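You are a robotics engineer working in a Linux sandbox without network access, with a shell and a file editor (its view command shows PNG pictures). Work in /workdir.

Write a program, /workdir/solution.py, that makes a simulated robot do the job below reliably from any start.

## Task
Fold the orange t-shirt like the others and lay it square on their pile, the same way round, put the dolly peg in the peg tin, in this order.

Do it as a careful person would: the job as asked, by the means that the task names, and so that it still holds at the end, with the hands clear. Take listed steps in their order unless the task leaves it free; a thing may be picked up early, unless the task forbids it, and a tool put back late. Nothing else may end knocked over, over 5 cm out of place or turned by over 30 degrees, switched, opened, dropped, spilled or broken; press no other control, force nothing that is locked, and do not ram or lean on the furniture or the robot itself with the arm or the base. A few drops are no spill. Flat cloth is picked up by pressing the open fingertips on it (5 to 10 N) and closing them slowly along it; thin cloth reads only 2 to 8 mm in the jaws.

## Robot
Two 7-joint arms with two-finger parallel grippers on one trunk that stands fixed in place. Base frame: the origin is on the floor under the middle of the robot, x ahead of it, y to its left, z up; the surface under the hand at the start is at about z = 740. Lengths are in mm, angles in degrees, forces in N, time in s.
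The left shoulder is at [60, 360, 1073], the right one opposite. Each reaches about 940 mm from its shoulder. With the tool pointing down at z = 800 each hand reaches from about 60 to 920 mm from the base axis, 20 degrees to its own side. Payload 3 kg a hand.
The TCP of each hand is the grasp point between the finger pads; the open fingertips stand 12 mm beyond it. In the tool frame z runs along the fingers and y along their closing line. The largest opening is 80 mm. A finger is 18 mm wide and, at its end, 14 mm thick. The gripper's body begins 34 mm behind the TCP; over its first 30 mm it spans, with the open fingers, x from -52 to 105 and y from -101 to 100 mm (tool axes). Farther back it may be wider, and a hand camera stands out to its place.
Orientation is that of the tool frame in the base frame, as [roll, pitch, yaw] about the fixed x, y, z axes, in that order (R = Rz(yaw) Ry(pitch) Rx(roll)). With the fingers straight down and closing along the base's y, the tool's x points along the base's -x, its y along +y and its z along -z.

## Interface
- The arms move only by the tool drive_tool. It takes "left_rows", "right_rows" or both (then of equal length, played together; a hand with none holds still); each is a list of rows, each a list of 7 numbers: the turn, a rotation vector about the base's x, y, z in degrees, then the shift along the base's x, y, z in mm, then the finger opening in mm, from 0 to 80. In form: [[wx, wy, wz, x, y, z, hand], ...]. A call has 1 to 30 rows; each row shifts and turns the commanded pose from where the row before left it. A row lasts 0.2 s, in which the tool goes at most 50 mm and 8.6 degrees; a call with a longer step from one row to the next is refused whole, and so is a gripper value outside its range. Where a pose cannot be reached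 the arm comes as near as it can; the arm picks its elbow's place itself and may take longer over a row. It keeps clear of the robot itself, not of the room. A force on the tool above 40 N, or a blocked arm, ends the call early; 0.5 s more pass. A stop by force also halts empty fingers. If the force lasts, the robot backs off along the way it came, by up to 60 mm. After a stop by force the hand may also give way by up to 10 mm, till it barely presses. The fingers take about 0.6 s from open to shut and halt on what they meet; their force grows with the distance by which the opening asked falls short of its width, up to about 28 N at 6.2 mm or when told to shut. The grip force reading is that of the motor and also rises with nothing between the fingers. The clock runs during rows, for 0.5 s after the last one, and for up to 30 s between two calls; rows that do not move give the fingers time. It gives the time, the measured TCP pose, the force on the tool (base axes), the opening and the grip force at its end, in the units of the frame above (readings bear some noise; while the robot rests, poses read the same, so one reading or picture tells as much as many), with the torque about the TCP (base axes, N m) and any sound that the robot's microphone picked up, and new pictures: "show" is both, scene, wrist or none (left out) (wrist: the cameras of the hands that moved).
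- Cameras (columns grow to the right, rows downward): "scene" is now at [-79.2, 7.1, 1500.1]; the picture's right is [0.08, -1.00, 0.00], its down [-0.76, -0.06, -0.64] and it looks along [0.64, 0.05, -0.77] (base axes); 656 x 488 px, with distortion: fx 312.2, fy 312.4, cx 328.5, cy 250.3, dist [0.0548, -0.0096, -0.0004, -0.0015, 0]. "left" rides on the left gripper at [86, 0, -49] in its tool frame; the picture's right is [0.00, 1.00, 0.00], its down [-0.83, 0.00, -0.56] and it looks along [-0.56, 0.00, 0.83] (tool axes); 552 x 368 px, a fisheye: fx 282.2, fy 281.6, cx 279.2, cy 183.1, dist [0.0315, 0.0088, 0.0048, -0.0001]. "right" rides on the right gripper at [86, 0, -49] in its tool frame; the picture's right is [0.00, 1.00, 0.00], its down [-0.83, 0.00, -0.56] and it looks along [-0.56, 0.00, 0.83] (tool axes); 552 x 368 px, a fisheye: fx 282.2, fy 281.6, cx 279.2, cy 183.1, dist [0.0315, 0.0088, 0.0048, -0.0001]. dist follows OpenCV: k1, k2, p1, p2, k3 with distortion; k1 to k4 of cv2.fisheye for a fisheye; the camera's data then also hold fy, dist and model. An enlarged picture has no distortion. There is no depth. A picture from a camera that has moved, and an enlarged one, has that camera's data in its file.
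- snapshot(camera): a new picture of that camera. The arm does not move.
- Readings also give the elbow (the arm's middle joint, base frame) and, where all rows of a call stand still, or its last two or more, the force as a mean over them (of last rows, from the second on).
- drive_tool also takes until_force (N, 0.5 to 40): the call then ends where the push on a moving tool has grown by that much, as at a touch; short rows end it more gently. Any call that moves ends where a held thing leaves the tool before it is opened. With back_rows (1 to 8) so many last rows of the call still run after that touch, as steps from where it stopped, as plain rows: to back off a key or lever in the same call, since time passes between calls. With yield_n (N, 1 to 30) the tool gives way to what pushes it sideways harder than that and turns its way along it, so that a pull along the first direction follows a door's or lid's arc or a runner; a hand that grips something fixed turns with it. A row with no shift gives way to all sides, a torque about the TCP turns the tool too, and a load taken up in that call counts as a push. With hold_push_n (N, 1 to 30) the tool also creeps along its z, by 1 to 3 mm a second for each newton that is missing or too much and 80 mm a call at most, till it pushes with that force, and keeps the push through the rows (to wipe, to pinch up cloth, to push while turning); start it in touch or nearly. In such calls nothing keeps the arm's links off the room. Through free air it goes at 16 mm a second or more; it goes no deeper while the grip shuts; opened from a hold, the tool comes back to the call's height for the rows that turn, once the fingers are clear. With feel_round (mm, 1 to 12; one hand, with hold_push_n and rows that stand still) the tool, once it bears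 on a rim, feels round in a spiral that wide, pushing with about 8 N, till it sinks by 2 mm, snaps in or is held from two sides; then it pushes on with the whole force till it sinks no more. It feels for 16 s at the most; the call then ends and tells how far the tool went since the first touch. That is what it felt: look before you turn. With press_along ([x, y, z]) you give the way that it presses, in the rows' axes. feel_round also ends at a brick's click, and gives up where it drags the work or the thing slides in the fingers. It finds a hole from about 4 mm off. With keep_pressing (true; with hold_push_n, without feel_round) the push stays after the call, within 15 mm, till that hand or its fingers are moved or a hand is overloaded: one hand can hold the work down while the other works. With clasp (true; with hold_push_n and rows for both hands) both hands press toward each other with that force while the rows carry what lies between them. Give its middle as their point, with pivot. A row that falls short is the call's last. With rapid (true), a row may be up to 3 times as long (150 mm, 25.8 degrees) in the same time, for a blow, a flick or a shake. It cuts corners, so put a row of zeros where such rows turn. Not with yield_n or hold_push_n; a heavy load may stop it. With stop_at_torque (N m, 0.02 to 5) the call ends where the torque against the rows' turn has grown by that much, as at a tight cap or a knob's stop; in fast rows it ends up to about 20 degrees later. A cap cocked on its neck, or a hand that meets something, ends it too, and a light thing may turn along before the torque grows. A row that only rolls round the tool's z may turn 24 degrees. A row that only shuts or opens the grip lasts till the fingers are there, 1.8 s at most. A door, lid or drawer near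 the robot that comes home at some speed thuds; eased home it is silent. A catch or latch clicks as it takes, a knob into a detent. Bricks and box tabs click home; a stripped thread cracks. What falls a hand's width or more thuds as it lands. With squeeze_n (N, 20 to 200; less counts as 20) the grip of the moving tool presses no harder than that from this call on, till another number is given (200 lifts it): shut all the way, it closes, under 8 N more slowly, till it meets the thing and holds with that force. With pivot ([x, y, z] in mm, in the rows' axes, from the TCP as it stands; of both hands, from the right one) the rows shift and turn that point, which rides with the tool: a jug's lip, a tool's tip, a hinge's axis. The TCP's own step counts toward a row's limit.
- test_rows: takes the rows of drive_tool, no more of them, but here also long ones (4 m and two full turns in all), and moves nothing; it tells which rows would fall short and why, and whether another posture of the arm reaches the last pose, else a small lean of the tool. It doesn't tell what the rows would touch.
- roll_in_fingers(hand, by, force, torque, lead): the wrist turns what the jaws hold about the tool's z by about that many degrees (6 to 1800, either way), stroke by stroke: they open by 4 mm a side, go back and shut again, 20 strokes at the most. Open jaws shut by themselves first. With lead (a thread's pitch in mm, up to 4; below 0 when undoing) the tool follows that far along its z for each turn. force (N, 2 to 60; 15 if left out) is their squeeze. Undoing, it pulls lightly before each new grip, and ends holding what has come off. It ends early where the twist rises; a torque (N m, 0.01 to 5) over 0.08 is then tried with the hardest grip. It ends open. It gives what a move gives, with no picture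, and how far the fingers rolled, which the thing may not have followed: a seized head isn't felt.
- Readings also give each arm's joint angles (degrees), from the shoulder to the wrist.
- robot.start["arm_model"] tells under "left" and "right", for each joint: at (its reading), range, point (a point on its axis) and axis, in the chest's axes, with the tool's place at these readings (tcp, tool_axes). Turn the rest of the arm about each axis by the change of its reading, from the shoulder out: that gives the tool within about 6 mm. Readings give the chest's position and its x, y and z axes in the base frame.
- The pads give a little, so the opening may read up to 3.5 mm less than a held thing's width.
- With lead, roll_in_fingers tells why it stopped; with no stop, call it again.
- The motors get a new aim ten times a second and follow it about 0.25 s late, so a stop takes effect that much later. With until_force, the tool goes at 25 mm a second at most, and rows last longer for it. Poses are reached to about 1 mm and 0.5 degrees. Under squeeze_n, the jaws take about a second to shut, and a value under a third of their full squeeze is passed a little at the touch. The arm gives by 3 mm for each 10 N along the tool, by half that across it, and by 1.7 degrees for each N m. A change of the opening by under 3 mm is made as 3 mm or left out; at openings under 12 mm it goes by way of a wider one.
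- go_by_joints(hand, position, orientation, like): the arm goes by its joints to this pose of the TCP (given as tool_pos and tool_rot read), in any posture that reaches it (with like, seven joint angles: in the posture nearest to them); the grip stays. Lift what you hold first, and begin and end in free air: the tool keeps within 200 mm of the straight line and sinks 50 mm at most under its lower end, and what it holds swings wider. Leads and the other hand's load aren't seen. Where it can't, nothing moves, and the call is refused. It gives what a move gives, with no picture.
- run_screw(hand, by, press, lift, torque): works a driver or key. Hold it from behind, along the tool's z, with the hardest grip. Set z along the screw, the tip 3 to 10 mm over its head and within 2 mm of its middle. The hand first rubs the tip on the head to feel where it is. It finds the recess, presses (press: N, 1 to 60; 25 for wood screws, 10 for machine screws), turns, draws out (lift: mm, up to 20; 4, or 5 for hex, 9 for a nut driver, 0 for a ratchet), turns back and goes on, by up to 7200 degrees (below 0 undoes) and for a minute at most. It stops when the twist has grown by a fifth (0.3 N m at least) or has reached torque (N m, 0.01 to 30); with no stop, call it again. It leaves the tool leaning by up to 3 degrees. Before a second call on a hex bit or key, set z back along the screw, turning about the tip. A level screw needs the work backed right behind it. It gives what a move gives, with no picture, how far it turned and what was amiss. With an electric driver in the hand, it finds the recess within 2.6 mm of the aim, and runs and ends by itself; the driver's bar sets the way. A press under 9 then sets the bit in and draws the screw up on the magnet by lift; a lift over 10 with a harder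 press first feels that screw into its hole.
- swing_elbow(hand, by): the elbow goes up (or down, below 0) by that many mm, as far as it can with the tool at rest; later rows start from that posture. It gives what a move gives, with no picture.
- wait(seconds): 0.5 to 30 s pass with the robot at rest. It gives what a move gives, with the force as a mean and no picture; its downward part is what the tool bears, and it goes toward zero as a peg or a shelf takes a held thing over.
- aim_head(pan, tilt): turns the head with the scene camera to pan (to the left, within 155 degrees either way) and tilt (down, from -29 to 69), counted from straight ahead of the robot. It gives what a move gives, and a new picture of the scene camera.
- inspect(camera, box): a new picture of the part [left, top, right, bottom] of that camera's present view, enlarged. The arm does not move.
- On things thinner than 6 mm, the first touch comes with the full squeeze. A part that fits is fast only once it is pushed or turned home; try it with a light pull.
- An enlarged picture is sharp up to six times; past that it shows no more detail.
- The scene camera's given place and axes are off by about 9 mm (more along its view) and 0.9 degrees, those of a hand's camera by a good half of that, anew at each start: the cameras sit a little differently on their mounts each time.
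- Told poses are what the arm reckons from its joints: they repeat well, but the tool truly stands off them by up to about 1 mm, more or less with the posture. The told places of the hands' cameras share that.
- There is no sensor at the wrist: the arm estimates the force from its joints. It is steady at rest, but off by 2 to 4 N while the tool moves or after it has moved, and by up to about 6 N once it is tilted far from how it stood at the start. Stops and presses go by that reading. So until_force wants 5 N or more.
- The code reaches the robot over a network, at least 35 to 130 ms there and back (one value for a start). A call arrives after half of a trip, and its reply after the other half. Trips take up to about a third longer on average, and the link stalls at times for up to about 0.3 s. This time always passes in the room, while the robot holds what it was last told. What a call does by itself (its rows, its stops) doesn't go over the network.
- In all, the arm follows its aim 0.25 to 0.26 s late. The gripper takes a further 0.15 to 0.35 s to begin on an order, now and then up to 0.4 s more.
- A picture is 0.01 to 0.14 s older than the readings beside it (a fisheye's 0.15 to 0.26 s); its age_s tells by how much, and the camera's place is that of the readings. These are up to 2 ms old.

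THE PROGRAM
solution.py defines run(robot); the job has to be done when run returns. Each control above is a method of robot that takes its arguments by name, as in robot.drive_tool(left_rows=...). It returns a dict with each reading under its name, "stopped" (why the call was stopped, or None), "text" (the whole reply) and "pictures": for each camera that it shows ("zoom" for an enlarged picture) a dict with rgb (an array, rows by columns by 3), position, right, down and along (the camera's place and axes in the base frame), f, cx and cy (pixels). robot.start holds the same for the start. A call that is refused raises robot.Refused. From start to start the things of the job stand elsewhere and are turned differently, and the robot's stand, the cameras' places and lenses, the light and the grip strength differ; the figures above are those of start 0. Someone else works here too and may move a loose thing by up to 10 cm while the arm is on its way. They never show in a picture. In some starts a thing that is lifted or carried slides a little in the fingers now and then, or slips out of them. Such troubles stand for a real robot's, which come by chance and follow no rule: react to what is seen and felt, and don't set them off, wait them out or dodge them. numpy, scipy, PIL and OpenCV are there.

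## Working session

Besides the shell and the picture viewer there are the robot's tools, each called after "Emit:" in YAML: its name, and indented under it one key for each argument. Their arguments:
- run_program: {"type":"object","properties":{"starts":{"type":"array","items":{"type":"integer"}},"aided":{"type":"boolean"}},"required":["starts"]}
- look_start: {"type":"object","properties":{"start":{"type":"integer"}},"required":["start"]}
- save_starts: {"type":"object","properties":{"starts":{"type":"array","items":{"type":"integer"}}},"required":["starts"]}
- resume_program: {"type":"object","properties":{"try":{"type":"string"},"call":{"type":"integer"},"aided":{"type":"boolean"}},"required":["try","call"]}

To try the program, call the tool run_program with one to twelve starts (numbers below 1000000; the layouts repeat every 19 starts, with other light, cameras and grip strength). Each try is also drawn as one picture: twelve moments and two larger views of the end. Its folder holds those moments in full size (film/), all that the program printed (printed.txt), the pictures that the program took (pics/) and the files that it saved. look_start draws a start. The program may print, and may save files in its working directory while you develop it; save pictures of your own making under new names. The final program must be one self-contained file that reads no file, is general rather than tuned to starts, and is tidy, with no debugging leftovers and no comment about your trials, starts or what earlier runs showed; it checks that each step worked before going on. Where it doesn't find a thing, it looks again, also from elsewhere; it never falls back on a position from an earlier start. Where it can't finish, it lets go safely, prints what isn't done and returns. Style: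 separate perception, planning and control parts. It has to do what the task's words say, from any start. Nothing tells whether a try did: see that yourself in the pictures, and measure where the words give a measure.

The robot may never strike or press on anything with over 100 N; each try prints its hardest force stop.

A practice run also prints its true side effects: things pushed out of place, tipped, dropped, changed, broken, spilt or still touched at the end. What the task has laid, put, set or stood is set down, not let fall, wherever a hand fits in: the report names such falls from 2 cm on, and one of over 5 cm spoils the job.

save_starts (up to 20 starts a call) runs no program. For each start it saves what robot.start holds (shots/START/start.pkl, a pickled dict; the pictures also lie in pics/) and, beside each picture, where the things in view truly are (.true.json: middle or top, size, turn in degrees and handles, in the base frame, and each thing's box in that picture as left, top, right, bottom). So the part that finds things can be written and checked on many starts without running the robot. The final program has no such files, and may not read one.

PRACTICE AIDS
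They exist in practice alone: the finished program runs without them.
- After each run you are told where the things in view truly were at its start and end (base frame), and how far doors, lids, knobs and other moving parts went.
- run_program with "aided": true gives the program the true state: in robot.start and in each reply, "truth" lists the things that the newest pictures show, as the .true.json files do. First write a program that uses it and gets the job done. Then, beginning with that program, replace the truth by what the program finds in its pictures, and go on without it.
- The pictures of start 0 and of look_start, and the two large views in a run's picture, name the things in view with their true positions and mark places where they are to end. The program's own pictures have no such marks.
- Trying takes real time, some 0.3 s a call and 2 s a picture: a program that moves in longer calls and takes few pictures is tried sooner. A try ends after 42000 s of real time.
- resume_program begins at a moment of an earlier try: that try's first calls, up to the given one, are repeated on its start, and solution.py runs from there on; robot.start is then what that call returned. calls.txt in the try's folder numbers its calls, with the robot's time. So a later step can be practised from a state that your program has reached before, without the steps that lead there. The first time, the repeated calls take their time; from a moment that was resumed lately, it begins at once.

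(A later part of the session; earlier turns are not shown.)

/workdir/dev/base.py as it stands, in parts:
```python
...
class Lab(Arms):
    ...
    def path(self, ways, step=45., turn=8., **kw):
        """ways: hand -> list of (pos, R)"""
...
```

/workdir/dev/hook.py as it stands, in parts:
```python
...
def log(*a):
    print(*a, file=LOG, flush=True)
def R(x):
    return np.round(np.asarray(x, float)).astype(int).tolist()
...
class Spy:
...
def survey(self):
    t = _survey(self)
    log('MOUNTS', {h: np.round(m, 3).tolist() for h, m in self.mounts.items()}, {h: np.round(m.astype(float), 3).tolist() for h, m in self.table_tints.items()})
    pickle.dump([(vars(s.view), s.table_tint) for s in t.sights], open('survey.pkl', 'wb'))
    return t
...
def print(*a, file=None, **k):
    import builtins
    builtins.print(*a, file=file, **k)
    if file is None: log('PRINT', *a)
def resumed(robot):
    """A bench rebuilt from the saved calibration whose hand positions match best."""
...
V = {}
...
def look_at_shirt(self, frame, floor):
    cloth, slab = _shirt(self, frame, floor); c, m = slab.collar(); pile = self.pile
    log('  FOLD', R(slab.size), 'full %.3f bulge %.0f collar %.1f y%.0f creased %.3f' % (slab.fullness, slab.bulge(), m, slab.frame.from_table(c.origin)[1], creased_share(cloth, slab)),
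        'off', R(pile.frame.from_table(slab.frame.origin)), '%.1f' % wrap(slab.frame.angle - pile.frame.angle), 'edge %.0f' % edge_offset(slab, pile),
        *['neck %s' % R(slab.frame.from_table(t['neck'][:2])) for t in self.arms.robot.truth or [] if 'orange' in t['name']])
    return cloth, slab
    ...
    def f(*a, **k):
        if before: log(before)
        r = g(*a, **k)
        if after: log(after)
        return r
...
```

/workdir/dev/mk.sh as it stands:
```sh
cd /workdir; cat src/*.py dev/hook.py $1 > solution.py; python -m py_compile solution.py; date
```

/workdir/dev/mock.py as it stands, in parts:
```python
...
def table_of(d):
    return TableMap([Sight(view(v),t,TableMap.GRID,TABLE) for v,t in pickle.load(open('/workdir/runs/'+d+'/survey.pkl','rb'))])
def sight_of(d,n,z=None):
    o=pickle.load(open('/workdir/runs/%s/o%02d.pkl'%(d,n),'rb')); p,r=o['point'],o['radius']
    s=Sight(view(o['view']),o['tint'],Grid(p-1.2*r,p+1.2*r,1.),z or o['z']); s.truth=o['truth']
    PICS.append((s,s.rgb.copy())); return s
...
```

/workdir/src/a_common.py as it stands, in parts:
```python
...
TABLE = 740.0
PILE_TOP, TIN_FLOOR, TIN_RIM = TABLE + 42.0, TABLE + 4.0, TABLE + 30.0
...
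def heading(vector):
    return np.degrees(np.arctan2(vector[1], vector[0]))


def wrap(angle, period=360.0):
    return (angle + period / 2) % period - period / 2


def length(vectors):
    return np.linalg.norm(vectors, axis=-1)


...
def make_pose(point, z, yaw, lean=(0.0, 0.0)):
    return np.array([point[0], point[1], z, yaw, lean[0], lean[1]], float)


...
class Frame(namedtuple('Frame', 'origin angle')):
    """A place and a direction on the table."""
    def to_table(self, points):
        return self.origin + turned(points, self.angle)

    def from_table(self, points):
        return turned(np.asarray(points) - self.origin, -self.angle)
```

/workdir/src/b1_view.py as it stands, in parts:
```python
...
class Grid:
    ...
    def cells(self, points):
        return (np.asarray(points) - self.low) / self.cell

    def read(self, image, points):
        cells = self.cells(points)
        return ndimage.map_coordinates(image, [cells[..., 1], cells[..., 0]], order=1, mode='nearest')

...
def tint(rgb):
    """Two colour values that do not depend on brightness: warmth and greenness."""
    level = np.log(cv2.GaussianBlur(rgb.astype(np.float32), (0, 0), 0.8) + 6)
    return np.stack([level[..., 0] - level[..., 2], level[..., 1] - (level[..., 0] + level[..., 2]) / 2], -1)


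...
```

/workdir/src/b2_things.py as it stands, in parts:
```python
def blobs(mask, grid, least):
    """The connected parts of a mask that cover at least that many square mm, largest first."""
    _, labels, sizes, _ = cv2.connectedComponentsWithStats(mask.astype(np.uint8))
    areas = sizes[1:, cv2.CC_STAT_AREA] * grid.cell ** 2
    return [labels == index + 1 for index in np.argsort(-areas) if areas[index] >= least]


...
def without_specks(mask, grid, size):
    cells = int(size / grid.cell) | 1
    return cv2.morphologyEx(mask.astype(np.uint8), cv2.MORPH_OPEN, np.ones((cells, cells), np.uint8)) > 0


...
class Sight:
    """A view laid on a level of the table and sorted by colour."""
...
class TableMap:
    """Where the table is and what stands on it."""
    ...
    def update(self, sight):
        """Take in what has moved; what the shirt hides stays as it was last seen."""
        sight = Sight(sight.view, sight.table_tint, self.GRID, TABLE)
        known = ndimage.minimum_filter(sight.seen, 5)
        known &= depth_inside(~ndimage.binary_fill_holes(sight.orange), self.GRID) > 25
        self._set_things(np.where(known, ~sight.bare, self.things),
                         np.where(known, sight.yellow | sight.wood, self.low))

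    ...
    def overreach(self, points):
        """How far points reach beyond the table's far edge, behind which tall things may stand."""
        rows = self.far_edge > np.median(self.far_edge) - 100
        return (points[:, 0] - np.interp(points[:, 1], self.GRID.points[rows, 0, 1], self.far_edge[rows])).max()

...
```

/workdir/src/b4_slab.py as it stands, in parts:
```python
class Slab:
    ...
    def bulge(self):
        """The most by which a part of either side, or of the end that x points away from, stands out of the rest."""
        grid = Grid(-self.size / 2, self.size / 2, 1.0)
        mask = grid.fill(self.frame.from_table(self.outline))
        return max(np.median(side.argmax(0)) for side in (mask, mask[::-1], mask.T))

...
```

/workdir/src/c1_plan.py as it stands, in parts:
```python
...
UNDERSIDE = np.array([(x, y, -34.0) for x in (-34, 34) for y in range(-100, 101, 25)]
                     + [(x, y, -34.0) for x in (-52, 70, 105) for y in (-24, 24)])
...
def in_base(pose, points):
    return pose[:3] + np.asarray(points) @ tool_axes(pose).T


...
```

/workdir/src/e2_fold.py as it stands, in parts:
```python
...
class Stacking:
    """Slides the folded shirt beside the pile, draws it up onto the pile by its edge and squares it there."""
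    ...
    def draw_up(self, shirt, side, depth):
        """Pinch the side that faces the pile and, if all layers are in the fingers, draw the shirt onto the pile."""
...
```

View /workdir/pics/a.png

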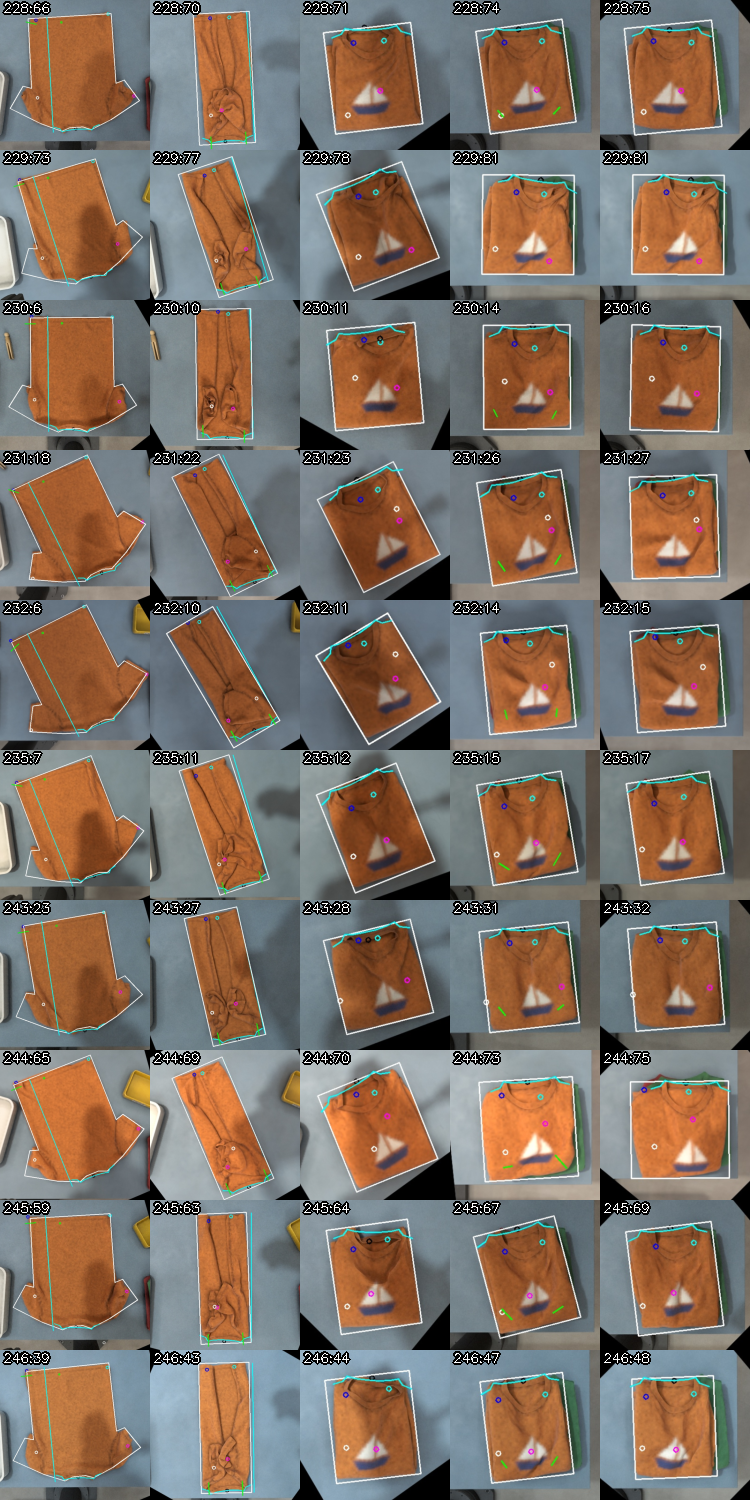

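```bash
cd /workdir && cat > dev/green.py <<'E'
import pickle,glob,sys,numpy as np
for d in sorted(sum((glob.glob(f'/workdir/runs/{r}_*') for r in sys.argv[1:]),[])):
    try: L=open(d+'/log.txt').read().split('\n')
    except: continue
    n=0; var=''.join(l[8:] for l in L if l.startswith('VARIANT'))
    def g(n):
        T=pickle.load(open(f'{d}/o{n:02d}.pkl','rb'))['truth'] or []
        return np.array([next(([*t['centre'][:2],t['yaw']] for t in T if c in t['name']),[np.nan]*3) for c in ('green t','red t')])
    last=-1
    for l in L:
        if l.startswith('LOOK'): n=int(l.split()[1])
        if 'draw_up' in l and 'carry' in l and n!=last:
            last=n
            try:
                a=next(x for x in map(g,range(n,0,-1)) if np.isfinite(x).all()); f=[x for x in L[L.index(l):] if x.startswith('  FOLD')][0]
                print(d[14:],var,(g(n+1)-a).ravel(), f[6:95])
            except Exception as e: print(d,e)
E
python dev/green.py 029 030 031 032 033 034; ls runs/032* runs/033*
```

```text
/workdir/runs/029_start190 list index out of range
/workdir/runs/029_start193 list index out of range
/workdir/runs/029_start195 list index out of range
/workdir/runs/029_start199 list index out of range
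/workdir/runs/029_start200 list index out of range
/workdir/runs/029_start206 list index out of range
030_start191 {'over': 30, 'hem': 6, 'sleeve': 4, 'shift': 0, 'attempts': 1, 'lax': True} [ 0. -2.  1.  0.  0.  0.]  [207, 184] full 0.921 bulge 4 collar 3.8 y-10 creased 0.033 off [-7, 0] 6.4 edge 22 []
030_start192 {'over': 30, 'hem': 9, 'sleeve': 6, 'shift': 15, 'attempts': 1, 'lax': True} [0. 0. 0. 0. 0. 0.]  [212, 172] full 0.916 bulge 5 collar 4.1 y-2 creased 0.001 off [-2, -1] 3.1 edge 11 []
030_start195 {'over': 30, 'hem': 6, 'sleeve': 4, 'shift': 0, 'attempts': 1, 'lax': True} [ 0. -1.  0.  0.  0.  0.]  [220, 190] full 0.822 bulge 12 collar 5.0 y-0 creased 0.007 off [5, -6] -1.6 edge 16 []
030_start197 {'over': 30, 'hem': 6, 'sleeve': 2, 'shift': 25, 'attempts': 1, 'lax': True} [  3. -15.   4.   0.  -2.   1.]  [229, 177] full 0.864 bulge 8 collar 4.3 y-2 creased 0.019 off [2, 4] -1.2 edge 10 []
030_start201 {'over': 30, 'hem': 6, 'sleeve': 4, 'shift': 0, 'attempts': 1, 'lax': True} [  3. -15.   5.   0.  -2.   1.]  [232, 189] full 0.844 bulge 13 collar 3.3 y6 creased 0.045 off [-2, 3] -2.5 edge 14 []
030_start202 {'over': 30, 'hem': 9, 'sleeve': 6, 'shift': 15, 'attempts': 1, 'lax': True} [  2. -15.   4.   0.  -2.   0.]  [226, 195] full 0.824 bulge 14 collar 4.0 y14 creased 0.005 off [-2, -3] 2.9 edge 16 []
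030_start205 {'over': 30, 'hem': 6, 'sleeve': 2, 'shift': 25, 'attempts': 1, 'lax': True} [  3. -21.   7.   1.  -3.   1.]  [228, 194] full 0.776 bulge 16 collar 6.1 y8 creased 0.111 off [-3, 8] 2.1 edge 20 ['it 
031_start214 B [0. 0. 0. 0. 0. 0.]  [234, 202] full 0.761 bulge 20 collar 2.9 y20 creased 0.001 off [0, -3] -1.5 edge 17 ['i
031_start215 B [0. 0. 0. 0. 0. 0.]  [219, 195] full 0.835 bulge 18 collar 3.0 y-0 creased 0.004 off [8, -6] 1.5 edge 16 ['so
031_start217 C [0. 0. 0. 0. 0. 0.]  [210, 194] full 0.818 bulge 10 collar 3.6 y-32 creased 0.070 off [-4, 10] 10.6 edge 35 [
031_start222 C [0. 0. 0. 0. 0. 0.]  [216, 210] full 0.814 bulge 12 collar 4.4 y-40 creased 0.111 off [-2, 5] 9.4 edge 38 ['i
031_start223 C [0. 0. 0. 0. 0. 0.]  [227, 205] full 0.837 bulge 15 collar 5.1 y26 creased 0.042 off [-2, 11] 3.0 edge 30 ['i
031_start226 B [0. 0. 0. 0. 0. 0.]  [212, 200] full 0.851 bulge 15 collar 5.1 y26 creased 0.039 off [-9, -7] 3.2 edge 24 ['s
031_start227 C [0. 0. 0. 0. 0. 0.]  [215, 208] full 0.856 bulge 8 collar 2.9 y-18 creased 0.021 off [-1, 5] 4.8 edge 28 ['it
032_start227  [    0.     0.     0.   -81. -1101.  -184.]  [224, 204] full 0.834 bulge 10 collar 3.7 y-6 creased 0.057 off [1, 5] 2.5 edge 22 ['its
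033_start227  [    0.     0.     0.   -81. -1101.  -184.]  [225, 207] full 0.817 bulge 11 collar 3.6 y-10 creased 0.052 off [-1, 4] 3.3 edge 24 ['i
034_start228  [  5. -24.   7.   1.  -1.   0.]  [221, 186] full 0.895 bulge 4 collar 3.3 y-4 creased 0.010 off [-1, -1] 4.6 edge 14 neck
034_start229  [  1. -17.   5.   0.  -4.   1.]  [212, 196] full 0.870 bulge 11 collar 4.1 y-22 creased 0.026 off [1, 3] 1.4 edge 14 neck
034_start230  [  0. -19.   4.  -1.  -2.   0.]  [223, 186] full 0.922 bulge 3 collar 3.5 y-4 creased 0.002 off [3, -2] 2.3 edge 11 neck 
034_start231  [  2. -11.   4.   0.  -1.   1.]  [223, 182] full 0.890 bulge 6 collar 3.5 y6 creased 0.003 off [-5, 0] 6.3 edge 17 neck [
034_start232  [  3. -22.   5.   0.   0.   0.]  [217, 185] full 0.877 bulge 7 collar 2.7 y2 creased 0.041 off [-4, 1] 1.2 edge 7 neck [1
034_start235  [  4. -17.   6.   0.  -3.   1.]  [217, 183] full 0.886 bulge 7 collar 2.6 y8 creased 0.000 off [-2, -8] 3.2 edge 16 neck 
034_start243  [  3. -21.   6.   1.  -3.   0.]  [216, 192] full 0.891 bulge 6 collar 3.0 y-10 creased 0.002 off [-1, -1] 4.0 edge 15 nec
034_start244  [  1. -17.   6.   0.  -4.   1.]  [213, 199] full 0.871 bulge 9 collar 3.0 y-8 creased 0.000 off [1, 15] 1.7 edge 29 neck 
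034_start245  [  3. -16.   6.   1.  -3.   1.]  [223, 178] full 0.890 bulge 5 collar 2.9 y2 creased 0.018 off [-3, 0] 9.5 edge 21 neck [
034_start246  [  3. -24.   7.   0.  -5.   2.]  [217, 177] full 0.892 bulge 4 collar 3.3 y6 creased 0.009 off [-1, 3] 5.1 edge 14 neck [
runs/032_start227:
calls.txt
film.png
log.txt
map.png
o01.jpg
o01.pkl
o02.jpg
o02.pkl
o03.jpg
o03.pkl
printed.txt
solution.py
survey.pkl

runs/033_start227:
calls.txt
film
film.png
log.txt
map.png
o01.jpg
o01.pkl
o02.jpg
o02.pkl
o03.jpg
o03.pkl
o04.jpg
o04.pkl
o05.jpg
o05.pkl
o06.jpg
o06.pkl
pics
printed.txt
solution.py
steps.jpg
survey.pkl
```

```bash
cd /workdir && for s in 230 232 235; do grep -n "^LOOK\|draw_up" runs/034_start$s/log.txt | grep -B1 -m1 draw_up | cut -c1-120; done
cat > dev/t10.py <<'E'
def plan_drawing_up(first, shirt, pile, side):
    end = pile.to_table(shirt.from_table(first[:2]) - (0, OVER * side))
    yaw, way = first[3] + wrap(pile.angle - shirt.angle), length(first[:2] - end)
    return [make_pose(end + (first[:2] - end) * left / way, PILE_TOP + z, yaw) for left, z in UP(way)]
def green(r):
    return [[*t['centre'], t['yaw'], t['tilt']] for t in r.truth if 'green t' in t['name']]
def run(robot):
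    V.update(lax=True)
    b = resumed(robot); K = Stacking(b); pile = K.pile; A = b.arms; hand = K.hand
    print(green(A.robot))
    model = K.look_at_shirt(Frame(pile.frame.to_table((0, 280)), pile.frame.angle), TABLE)[1]
    carry = A.carry; shots = []
    def stepwise(ways, **o):
        p = pile.frame.to_table((0, 80)) - (-79, 7)
        A.robot.aim_head(pan=float(heading(p)), tilt=float(heading((length(p), 710))))
        way = ways[hand]; carry({hand: way[:2]}, **o)
        fine = [q for a, c in zip(way[1:], way[2:]) for q in np.linspace(a, c, 2 + int(length((c - a)[:3]) / 25))[1:]][-12:]
        for p in fine:
            carry({hand: [p]}, **o)
            shots.append(cv2.resize(A.robot.inspect(camera='scene', box=[238, 190, 418, 310])['pictures']['zoom']['rgb'], (360, 240)))
            print(R(pile.frame.from_table(p[:2])), R(p[2] - PILE_TOP), green(A.robot))
        while len(shots) < 12: shots.append(shots[0] * 0)
        cv2.imwrite('steps.jpg', np.vstack([np.hstack(shots[i:i + 4]) for i in (0, 4, 8)])[..., ::-1])
    if FILM: A.carry = stepwise
    K.draw_up(model, 1, DEPTH)
    cloth, s = K.look_at_shirt(pile.frame, PILE_TOP)
    print(green(A.robot), R(s.size), '%.3f' % s.fullness, s.bulge(), R(pile.frame.from_table(s.frame.origin)), R(s.frame.angle - pile.frame.angle))
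OVER = 13; FILM = True; DEPTH = 44
UP = lambda way: ((way + 10, 28), (way - 5, 84), (125, 84), (90, 55), (12, 55), (0, 30))
E
sh dev/mk.sh dev/t10.py
```

```text
130:LOOK 13 call 138 [[634, -113, 747], [624, -145, 749], [524, -169, 754], [556, -83, 750]] [632, -146, 756] 0.26 783.0
137:t=322/1294 draw_up.pinch.pinch r[538, -176, 761, -3, 0, -8] f[0, -3, 7] w8.0 g19 
142:LOOK 13 call 136 [[473, -435, 751], [462, -466, 751], [366, -495, 748], [412, -516, 767]] [488, -460, 742] 0.25 779.
149:t=325/1392 draw_up.pinch.pinch r[374, -510, 765, 5, 0, -7] f[-1, -1, 7] w7.2 g8 
141:LOOK 14 call 149 [[527, -229, 746], [537, -282, 748], [442, -278, 745], [430, -197, 750]] [579, -260, 742] 0.24 782.
148:t=348/1490 draw_up.pinch.pinch r[461, -314, 760, 3, 0, -7] f[0, -2, 8] w8.7 g31 
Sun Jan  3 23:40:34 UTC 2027
```

Emit:
resume_program:
  try: "034_start232"
  call: 136
  aided: true

```text
start 232: the program ran to its end; ended at 385 s after 58 calls; force stops 0; side effects: none; picture: runs/035_start232/film.png
truly, at the start (base frame, mm): orange t-shirt middle [424.0, 53.0, 770.0], its own corners (two of the hem, then the upper outer ends) [[396.0, 70.0, 746.0], [385.0, 47.0, 746.0], [434.0, -36.0, 745.0], [335.0, 131.0, 745.0]], the middle of its top edge [441.0, 99.0, 745.0], 25% lying open; dolly peg middle [650.0, -79.0, 748.0], turned -1.0 degrees; peg tin top [698.0, -648.0, 744.0], turned -93.0 degrees; shallow laundry basket middle [411.0, 41.0, 765.0], turned -91.0 degrees; blue two-by-two brick middle [433.0, 251.0, 752.0], turned 87.0 degrees; yellow two-by-two brick middle [316.0, 220.0, 752.0], turned 94.0 degrees; clear blue two-by-two brick middle [436.0, 314.0, 752.0], turned -94.0 degrees; blue two-by-four brick middle [314.0, 296.0,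 752.0], turned -91.0 degrees; red two-by-four brick middle [495.0, 354.0, 752.0], turned 91.0 degrees; black two-by-two brick middle [432.0, 373.0, 752.0], turned 94.0 degrees; yellow two-by-two brick middle [376.0, 371.0, 752.0], turned -92.0 degrees; peg tin middle [698.0, -648.0, 755.0], turned -93.0 degrees; yellow two-by-two brick middle [314.0, 370.0, 752.0], turned 86.0 degrees
truly, at the end (base frame, mm): orange t-shirt middle [386.0, -745.0, 796.0], its own corners (two of the hem, then the upper outer ends) [[465.0, -738.0, 791.0], [468.0, -765.0, 794.0], [399.0, -737.0, 789.0], [426.0, -790.0, 797.0]], the middle of its top edge [489.0, -713.0, 783.0], 24% lying open; dolly peg middle [650.0, -79.0, 748.0], turned -1.0 degrees; peg tin top [698.0, -648.0, 744.0], turned -93.0 degrees; folded green t-shirt middle [402.0, -744.0, 771.0], turned -85.0 degrees; grey base plate middle [401.0, 527.0, 745.0], turned 90.0 degrees; folded red t-shirt middle [413.0, -734.0, 750.0], turned -89.0 degrees; yellow two-by-two brick middle [314.0, 370.0, 752.0], turned 86.0 degrees; yellow two-by-two brick middle [376.0, 371.0, 752.0], turned -92.0 degrees; black two-by-two brick middle [432.0, 373.0, 752.0], turned 94.0 degrees; blue two-by-four brick middle [314.0, 296.0, 752.0], turned -91.0 degrees; peg tin middle [698.0, -648.0, 755.0], turned -93.0 degrees; red two-by-four brick middle [495.0, 354.0, 752.0], turned 91.0 degrees; clear blue two-by-two brick middle [436.0, 314.0, 752.0], turned -94.0 degrees
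[[401.0, -739.0, 771.0, -87.0, 0]]
[-4, 130] 84 [[401.0, -739.0, 771.0, -87.0, 0]]
[-5, 105] 84 [[401.0, -739.0, 771.0, -87.0, 0]]
[-6, 81] 84 [[401.0, -739.0, 771.0, -87.0, 0]]
[-8, 56] 84 [[401.0, -739.0, 771.0, -87.0, 0]]
[-8, 38] 70 [[401.0, -739.0, 771.0, -87.0, 0]]
[-9, 21] 55 [[401.0, -741.0, 771.0, -86.0, 0]]
[-10, 1] 55 [[402.0, -744.0, 771.0, -85.0, 0]]
[-11, -18] 55 [[402.0, -744.0, 771.0, -85.0, 0]]
[-12, -38] 55 [[402.0, -744.0, 771.0, -85.0, 0]]
[-13, -57] 55 [[402.0, -744.0, 771.0, -85.0, 0]]
[-13, -63] 42 [[402.0, -744.0, 771.0, -85.0, 0]]
[-13, -69] 30 [[402.0, -744.0, 771.0, -85.0, 0]]
[[402.0, -744.0, 771.0, -85.0, 0]] [218, 191] 0.822 16.0 [-3, 3] 5
```

View /workdir/runs/035_start232/steps.jpg

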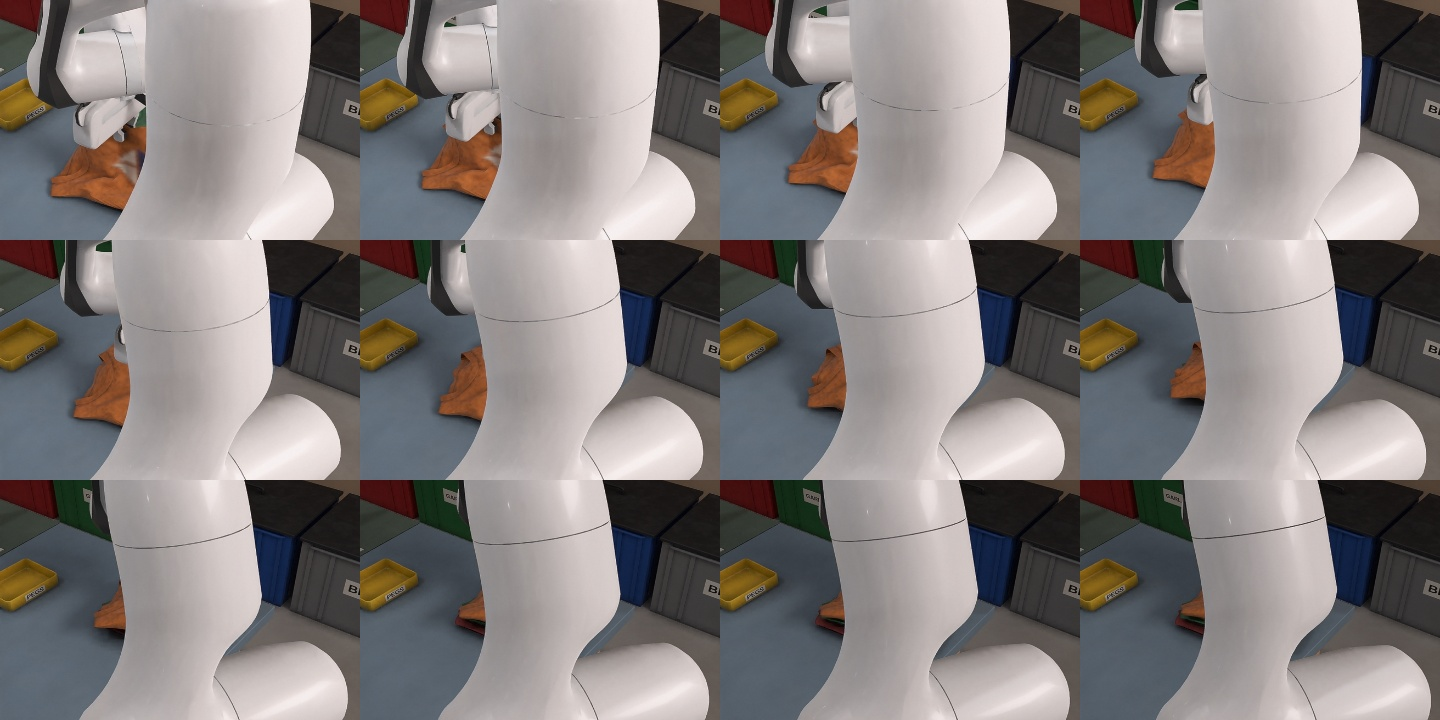

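```bash
cd /workdir; grep "draw_up" runs/035_start232/log.txt | cut -c1-150 | head -4; grep "draw_up" runs/034_start232/log.txt | cut -c1-150
```

```text
t=362/840 draw_up.pinch.pinch r[383, -531, 761, 5, 1, -7] f[0, -2, 6] w8.4 g10 
t=363/848 draw_up.pinch.pinch r[383, -531, 761, 5, 1, -7] f[0, -2, 6] w8.4 g10 
t=366/873 draw_up.stepwise.carry r[382, -536, 863, 4, 0, 0] f[0, 0, 1] w8.0 g9 
t=367/882 draw_up.stepwise.carry r[386, -610, 867, 4, 0, 0] f[-1, 0, 0] w8.0 g9 
t=325/1392 draw_up.pinch.pinch r[374, -510, 765, 5, 0, -7] f[-1, -1, 7] w7.2 g8 
t=326/1414 draw_up.pinch.pinch r[374, -510, 765, 5, 0, -7] f[-1, -1, 7] w7.2 g8 
t=330/1483 f.draw_up.carry r[388, -801, 812, 4, 0, 0] f[0, 1, 4] w6.9 g7 
t=331/1509 f.draw_up.release r[388, -801, 810, 4, 0, 0] f[-2, -1, 2] w39.7 g0 
t=333/1529 f.draw_up.release r[391, -824, 877, 4, 0, 0] f[0, 0, 0] w39.9 g0 
```

```bash
cd /workdir && cat > dev/up.sh <<'E'
cd /workdir; head -n -2 dev/t10.py > /tmp/t.py; echo "$1" >> /tmp/t.py; echo "UP = lambda way: ($2)" >> /tmp/t.py; sh dev/mk.sh /tmp/t.py
E
sed -i 's/    if FILM: A.carry = stepwise/    A.carry = stepwise if FILM else lambda ways, **o: carry(ways, step=STEP)/' dev/t10.py
sh dev/up.sh "OVER = 13; FILM = False; DEPTH = 44; STEP = 30" "(way + 10, 28), (way - 5, 84), (70, 84), (12, 52), (0, 30)"
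```

```text
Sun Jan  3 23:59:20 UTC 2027
```

Emit:
resume_program:
  try: "034_start232"
  call: 136
  aided: true

```text
start 232: the program ran to its end; ended at 373 s after 33 calls; force stops 0; side effects: none; picture: runs/036_start232/film.png
truly, at the start (base frame, mm): orange t-shirt middle [424.0, 53.0, 770.0], its own corners (two of the hem, then the upper outer ends) [[396.0, 70.0, 746.0], [385.0, 47.0, 746.0], [434.0, -36.0, 745.0], [335.0, 131.0, 745.0]], the middle of its top edge [441.0, 99.0, 745.0], 25% lying open; dolly peg middle [650.0, -79.0, 748.0], turned -1.0 degrees; peg tin top [698.0, -648.0, 744.0], turned -93.0 degrees; shallow laundry basket middle [411.0, 41.0, 765.0], turned -91.0 degrees; blue two-by-two brick middle [433.0, 251.0, 752.0], turned 87.0 degrees; yellow two-by-two brick middle [316.0, 220.0, 752.0], turned 94.0 degrees; clear blue two-by-two brick middle [436.0, 314.0, 752.0], turned -94.0 degrees; blue two-by-four brick middle [314.0, 296.0, 752.0], turned -91.0 degrees; red two-by-four brick middle [495.0, 354.0, 752.0], turned 91.0 degrees; black two-by-two brick middle [432.0, 373.0, 752.0], turned 94.0 degrees; yellow two-by-two brick middle [376.0, 371.0, 752.0], turned -92.0 degrees; peg tin middle [698.0, -648.0, 755.0], turned -93.0 degrees; yellow two-by-two brick middle [314.0, 370.0, 752.0], turned 86.0 degrees
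truly, at the end (base frame, mm): orange t-shirt middle [385.0, -744.0, 796.0], its own corners (two of the hem, then the upper outer ends) [[464.0, -735.0, 791.0], [467.0, -762.0, 793.0], [398.0, -735.0, 788.0], [425.0, -788.0, 796.0]], the middle of its top edge [487.0, -710.0, 783.0], 24% lying open; dolly peg middle [650.0, -79.0, 748.0], turned -1.0 degrees; peg tin top [698.0, -648.0, 744.0], turned -93.0 degrees; folded green t-shirt middle [401.0, -739.0, 771.0], turned -87.0 degrees; grey base plate middle [401.0, 527.0, 745.0], turned 90.0 degrees; folded red t-shirt middle [412.0, -734.0, 750.0], turned -89.0 degrees; yellow two-by-two brick middle [314.0, 370.0, 752.0], turned 86.0 degrees; yellow two-by-two brick middle [376.0, 371.0, 752.0], turned -92.0 degrees; black two-by-two brick middle [432.0, 373.0, 752.0], turned 94.0 degrees; blue two-by-four brick middle [314.0, 296.0, 752.0], turned -91.0 degrees; peg tin middle [698.0, -648.0, 755.0], turned -93.0 degrees; red two-by-four brick middle [495.0, 354.0, 752.0], turned 91.0 degrees; clear blue two-by-two brick middle [436.0, 314.0, 752.0], turned -94.0 degrees
[[401.0, -739.0, 771.0, -87.0, 0]]
[[401.0, -739.0, 771.0, -87.0, 0]] [215, 186] 0.844 14.0 [-3, 5] 7
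```

```bash
cd /workdir; cat dev/pick.py; grep "LOOK\|FOLD\|SLAB" runs/036_start232/log.txt | cut -c1-170; sed -n 128,137p runs/034_start232/log.txt | cut -c1-170; python dev/pick.py 330 4 0.7 034:232:13-14 036:232:2-3
```

```text
import sys,glob,cv2,numpy as np
# pick.py width cols crop run:start:n,n,n ...   (n may be a-b)
w,cols,crop=int(sys.argv[1]),int(sys.argv[2]),float(sys.argv[3]); ims=[]
for a in sys.argv[4:]:
    run,st,ns=a.split(':')
    fs=sorted(glob.glob(f'runs/{int(run):03d}_start{st}/o*.jpg'),key=lambda f:int(f.split('/o')[-1][:-4]))
    idx=[]
    for n in ns.split(','):
        if n.startswith('-'): idx+=list(range(max(len(fs)+int(n),0),len(fs)))
        elif '-' in n: idx+=list(range(int(n.split('-')[0])-1,int(n.split('-')[1])))
        else: idx.append(int(n)-1)
    for i in idx:
        if i>=len(fs): ims.append(np.zeros((w,w,3),np.uint8)); continue
        im=cv2.imread(fs[i]); n=int(len(im)*crop); im=cv2.resize(im[n:len(im)-n,n:len(im)-n],(w,w),interpolation=cv2.INTER_AREA)
        lab=f'{run}:{st}:{i+1}'
        cv2.putText(im,lab,(3,12),0,0.42,(0,0,0),3);cv2.putText(im,lab,(3,12),0,0.42,(255,255,255),1); ims.append(im)
while len(ims)%cols: ims.append(np.zeros((w,w,3),np.uint8))
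cv2.imwrite('pics/a.png',np.vstack([np.hstack(ims[i:i+cols]) for i in range(0,len(ims),cols)]))
LOOK 1 call 19 [[464, -473, 749], [466, -496, 749], [397, -466, 746], [420, -520, 753]] [488, -450, 742] 0.25 779.0
  SLAB [397, -741] 3.9 [216, 179] 0.909
LOOK 2 call 22 [[464, -473, 749], [466, -496, 749], [397, -466, 746], [420, -520, 753]] [488, -450, 742] 0.25 779.0
  SLAB [392, -475] 4.8 [219, 193] 0.842
  FOLD [219, 193] full 0.842 bulge 14 collar 3.5 y16 creased 0.025 off [13, 266] 0.9 edge 275 neck [98, 16]
LOOK 3 call 33 [[464, -735, 791], [467, -762, 793], [398, -735, 788], [425, -788, 796]] [487, -710, 783] 0.24 827.0
  SLAB [394, -736] 11.0 [215, 186] 0.844
  FOLD [215, 186] full 0.844 bulge 14 collar 3.0 y10 creased 0.022 off [-3, 5] 7.1 edge 21 neck [97, 8]
  COLLAR [655, -269] 211 3.4
  FOLD [221, 178] full 0.908 bulge 5 collar 3.4 y-4 creased 0.002 off [188, 407] 26.9 edge 467 neck [108, -9]
  COLLAR [655, -269] 211 3.4
  JUDGE 1.0 []
t=302/1210 look_at_pile.look.travel r[368, -690, 1100, 120, -12, 21] f[-1, 0, -1] w79.5 g0 
LOOK 12 call 128 [[629, -258, 752], [633, -292, 751], [558, -359, 748], [610, -359, 767]] [655, -274, 745] 0.25 783.0
  SLAB [398, -740] 4.2 [217, 179] 0.909
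  COLLAR [504, -732] 184 2.4
  COLLAR [286, -750] 4 3.8
t=307/1224 bring_to.push.travel r[547, -328, 767, 121, 0, 0] f[0, -1, 2] w79.5 g0 Traceback (most recent call last):
  File "/workdir/dev/pick.py", line 14, in <module>
    im=cv2.imread(fs[i]); n=int(len(im)*crop); im=cv2.resize(im[n:len(im)-n,n:len(im)-n],(w,w),interpolation=cv2.INTER_AREA)
                                                  ~~~~~~~~~~^^^^^^^^^^^^^^^^^^^^^^^^^^^^^^^^^^^^^^^^^^^^^^^^^^^^^^^^^^^^^^^^
cv2.error: OpenCV(4.12.0) /io/opencv/modules/imgproc/src/resize.cpp:4208: error: (-215:Assertion failed) !ssize.empty() in function 'resize'
```

View /workdir/pics/a.png

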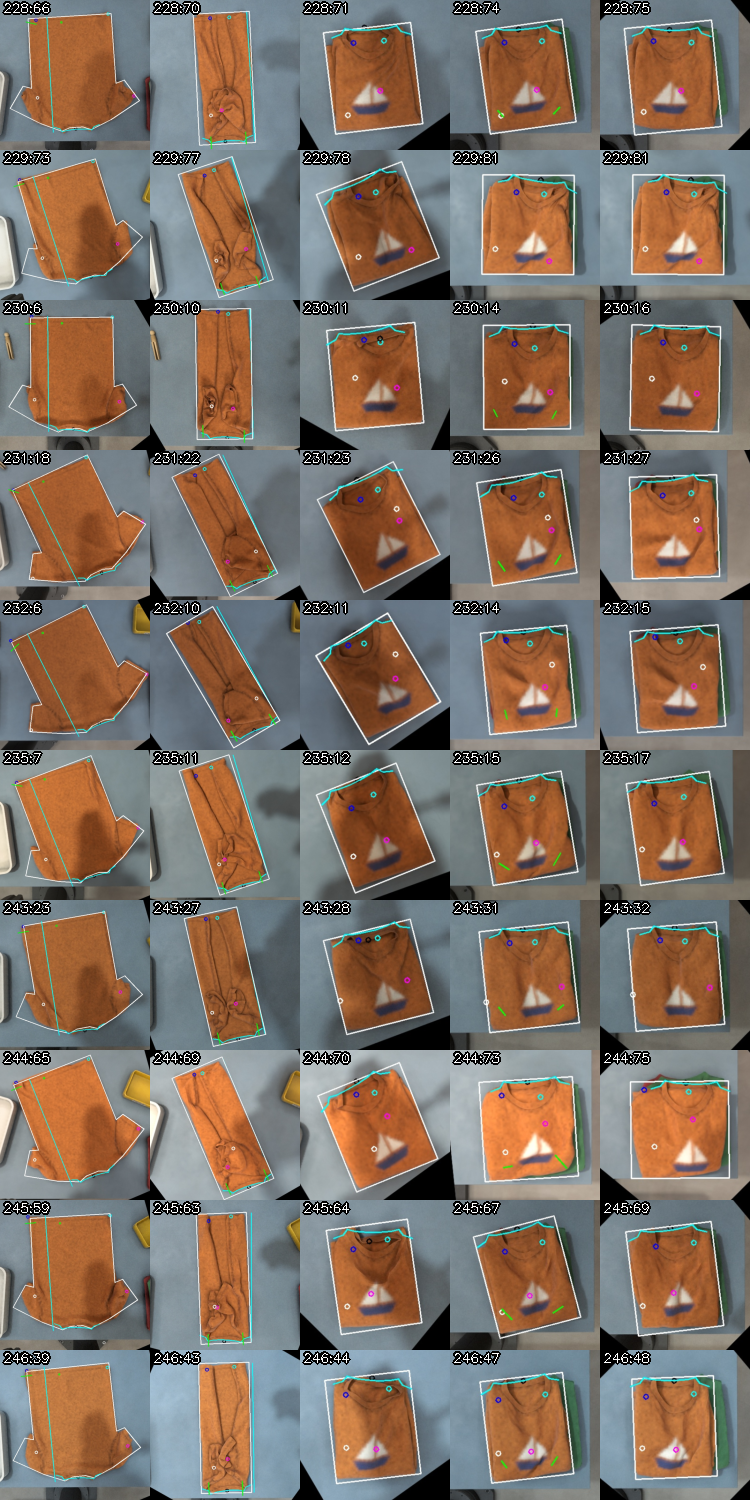

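```bash
cd /workdir && cat > /tmp/m.py <<'E'
exec(open('/workdir/dev/mock.py').read())
import builtins,re
P=builtins.print
ims=[]
for s,line,pose in ((245,69,[423,266,752,-39,22,-16]),(228,378,[416,183,752,-135,-20,-18]),(244,299,[618,-32,752,27,-1,1]),(229,558,[805,-343,752,132,-6,-3])):
    d=f'034_start{s}'; L=open(f'/workdir/runs/{d}/log.txt').read().split('\n')
    t=table_of(d); P(s,'surveys',sum(l.startswith('MOUNTS') for l in L))
    ns=[int(l.split()[1]) for i,l in enumerate(L[:line]) if l.startswith('LOOK') and L[i+1].startswith('  LANE')]
    for n in ns[-3:]: sg=sight_of(d,n); t.update(sg)
    im=np.dstack([t.top*90+(t.from_tall<0)*160, t.things * 255, t.low*255]).astype(np.uint8).copy()
    b=in_base(np.array(pose,float),UNDERSIDE)
    for p in b: cv2.circle(im,R(t.GRID.cells(p[:2])),1,(255,255,255),-1)
    sg=Sight(sg.view,sg.table_tint,t.GRID,TABLE); rgb=sg.rgb[...,::-1].copy()*sg.seen[...,None]
    for p in b: cv2.circle(rgb,R(t.GRID.cells(p[:2])),1,(0,0,255),-1)
    P(t.overreach(b), R(np.median(t.far_edge)))
    ims.append(np.vstack([x.transpose(1,0,2)[::-1,::-1][50:,100:480] for x in (im,rgb)]))
cv2.imwrite('/workdir/pics/a.png',np.hstack(ims))
E
python /tmp/m.py
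```

```text
245 surveys 1
-309.5760701483256 828
228 surveys 1
-385.8395653941096 882
244 surveys 2
-137.92282730365105 831
229 surveys 1
69.8669250827785 828
```

View /workdir/pics/a.png

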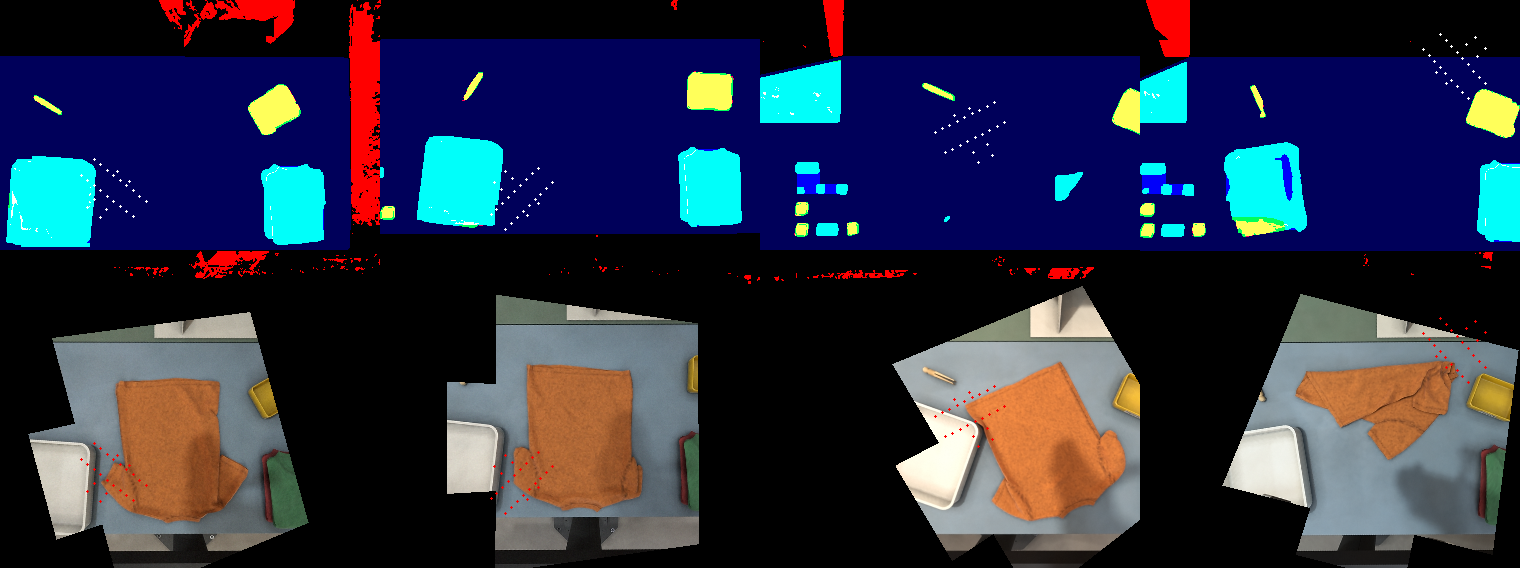

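```bash
cd /workdir; cat > /tmp/m.py <<'E'
exec(open('/workdir/dev/mock.py').read())
import builtins,re
P=builtins.print
np.set_printoptions(precision=2)
for d in sorted(os.path.basename(os.path.dirname(d)) for d in glob.glob('/workdir/runs/03[014]_*/survey.pkl')):
    L=open(f'/workdir/runs/{d}/log.txt').read().split('\n')
    ns=[int(l.split()[1]) for i,l in enumerate(L[:-1]) if l.startswith('LOOK') and L[i+1].startswith('  LANE')]
    bk=[t for n in (1,2,3) for t in pickle.load(open(f'/workdir/runs/{d}/o{n:02d}.pkl','rb'))['truth'] if 'basket' in t['name']]
    if not bk or not ns: continue
    bk=bk[0]; G=TableMap.GRID; out=(np.abs(Frame(np.array(bk['centre'][:2]),bk['yaw']).from_table(G.points))-np.array(bk['size'][:2])/2).max(-1)
    s=sight_of(d,ns[1]); s=Sight(s.view,s.table_tint,G,TABLE+30); PICS.clear()
    lv=np.log(cv2.GaussianBlur(s.rgb.astype(np.float32).mean(-1),(0,0),1)+6); tt=tint(s.rgb)-s.table_tint
    tb=blobs(without_specks(s.usual&(out>50),G,30),G,0)[0]; b=s.seen&(out<0)&~s.orange
    if b.sum()<50: continue
    m=np.percentile(lv[s.usual],75)
    P(d[9:],'%.0f'%np.exp(m),np.percentile(lv[tb],(50,99.5))-m,'basket',np.percentile(lv[b],(15,50,85))-m,np.median(tt[b],0),'usual %.2f bare %.2f'%(s.usual[b].mean(),s.bare[b].mean()))
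P(bk)
E
python /tmp/m.py
```

```text
191 126 [-0.13  0.13] basket [0.21 0.41 0.45] [ 0.27 -0.01] usual 0.00 bare 0.03
192 126 [-0.07  0.05] basket [0.08 0.33 0.41] [ 0.29 -0.01] usual 0.03 bare 0.11
194 144 [-0.06  0.08] basket [0.24 0.41 0.43] [ 0.27 -0.01] usual 0.02 bare 0.23
195 158 [-0.19  0.04] basket [0.32 0.43 0.45] [ 0.27 -0.01] usual 0.00 bare 0.01
197 160 [-0.09  0.1 ] basket [0.2  0.4  0.44] [ 0.22 -0.01] usual 0.02 bare 0.18
201 149 [-0.06  0.03] basket [0.17 0.35 0.42] [ 0.29 -0.01] usual 0.00 bare 0.00
202 119 [-0.03  0.13] basket [0.02 0.27 0.46] [ 0.27 -0.01] usual 0.01 bare 0.01
205 116 [-0.07  0.16] basket [0.24 0.41 0.45] [ 0.29 -0.01] usual 0.01 bare 0.01
212 123 [-0.02  0.14] basket [0.22 0.44 0.54] [ 0.28 -0.01] usual 0.01 bare 0.01
213 163 [-0.1   0.03] basket [0.25 0.41 0.43] [ 0.25 -0.01] usual 0.01 bare 0.11
214 143 [-0.17  0.02] basket [0.29 0.42 0.44] [ 0.27 -0.01] usual 0.00 bare 0.00
215 138 [-0.04  0.08] basket [0.12 0.38 0.43] [ 0.28 -0.01] usual 0.01 bare 0.05
216 164 [-0.08  0.07] basket [0.27 0.39 0.43] [ 0.28 -0.02] usual 0.01 bare 0.01
217 151 [-0.07  0.07] basket [0.3  0.42 0.45] [ 0.26 -0.01] usual 0.00 bare 0.00
222 145 [-0.06  0.09] basket [0.19 0.39 0.44] [ 0.25 -0.01] usual 0.02 bare 0.13
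223 125 [-0.1   0.08] basket [0.25 0.41 0.48] [ 0.28 -0.01] usual 0.01 bare 0.04
224 150 [-0.08  0.04] basket [0.22 0.39 0.44] [ 0.28 -0.01] usual 0.00 bare 0.00
225 143 [-0.05  0.07] basket [0.17 0.32 0.41] [ 0.27 -0.01] usual 0.00 bare 0.00
226 124 [-0.02  0.11] basket [0.07 0.33 0.42] [ 0.29 -0.01] usual 0.02 bare 0.15
227 128 [-0.1   0.05] basket [0.29 0.4  0.45] [ 0.29 -0.01] usual 0.00 bare 0.02
228 143 [-0.08  0.09] basket [0.23 0.39 0.44] [ 0.27 -0.01] usual 0.01 bare 0.01
229 162 [-0.16  0.06] basket [0.26 0.43 0.45] [ 0.22 -0.01] usual 0.02 bare 0.05
230 139 [-0.14  0.05] basket [0.13 0.33 0.42] [ 0.27 -0.01] usual 0.01 bare 0.01
231 137 [-0.03  0.08] basket [0.28 0.4  0.47] [ 0.25 -0.01] usual 0.01 bare 0.01
232 115 [-0.02  0.08] basket [0.16 0.38 0.48] [ 0.29 -0.  ] usual 0.00 bare 0.00
235 150 [-0.09  0.09] basket [0.27 0.43 0.45] [ 0.25 -0.01] usual 0.01 bare 0.01
243 135 [-0.14  0.06] basket [0.23 0.42 0.45] [ 0.26 -0.01] usual 0.00 bare 0.01
244 177 [-0.31  0.01] basket [0.14 0.34 0.37] [0.16 0.01] usual 0.53 bare 0.98
245 145 [-0.06  0.06] basket [0.25 0.39 0.43] [ 0.25 -0.01] usual 0.00 bare 0.00
246 164 [-0.07  0.08] basket [0.25 0.39 0.41] [ 0.27 -0.02] usual 0.01 bare 0.03
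{'name': 'shallow laundry basket', 'centre': [511.0, 326.0, 765.0], 'size': [235.0, 245.0, 50.0], 'yaw': -87.0, 'tilt': 0, 'foot_top_z': [740.0, 790.0]}
```

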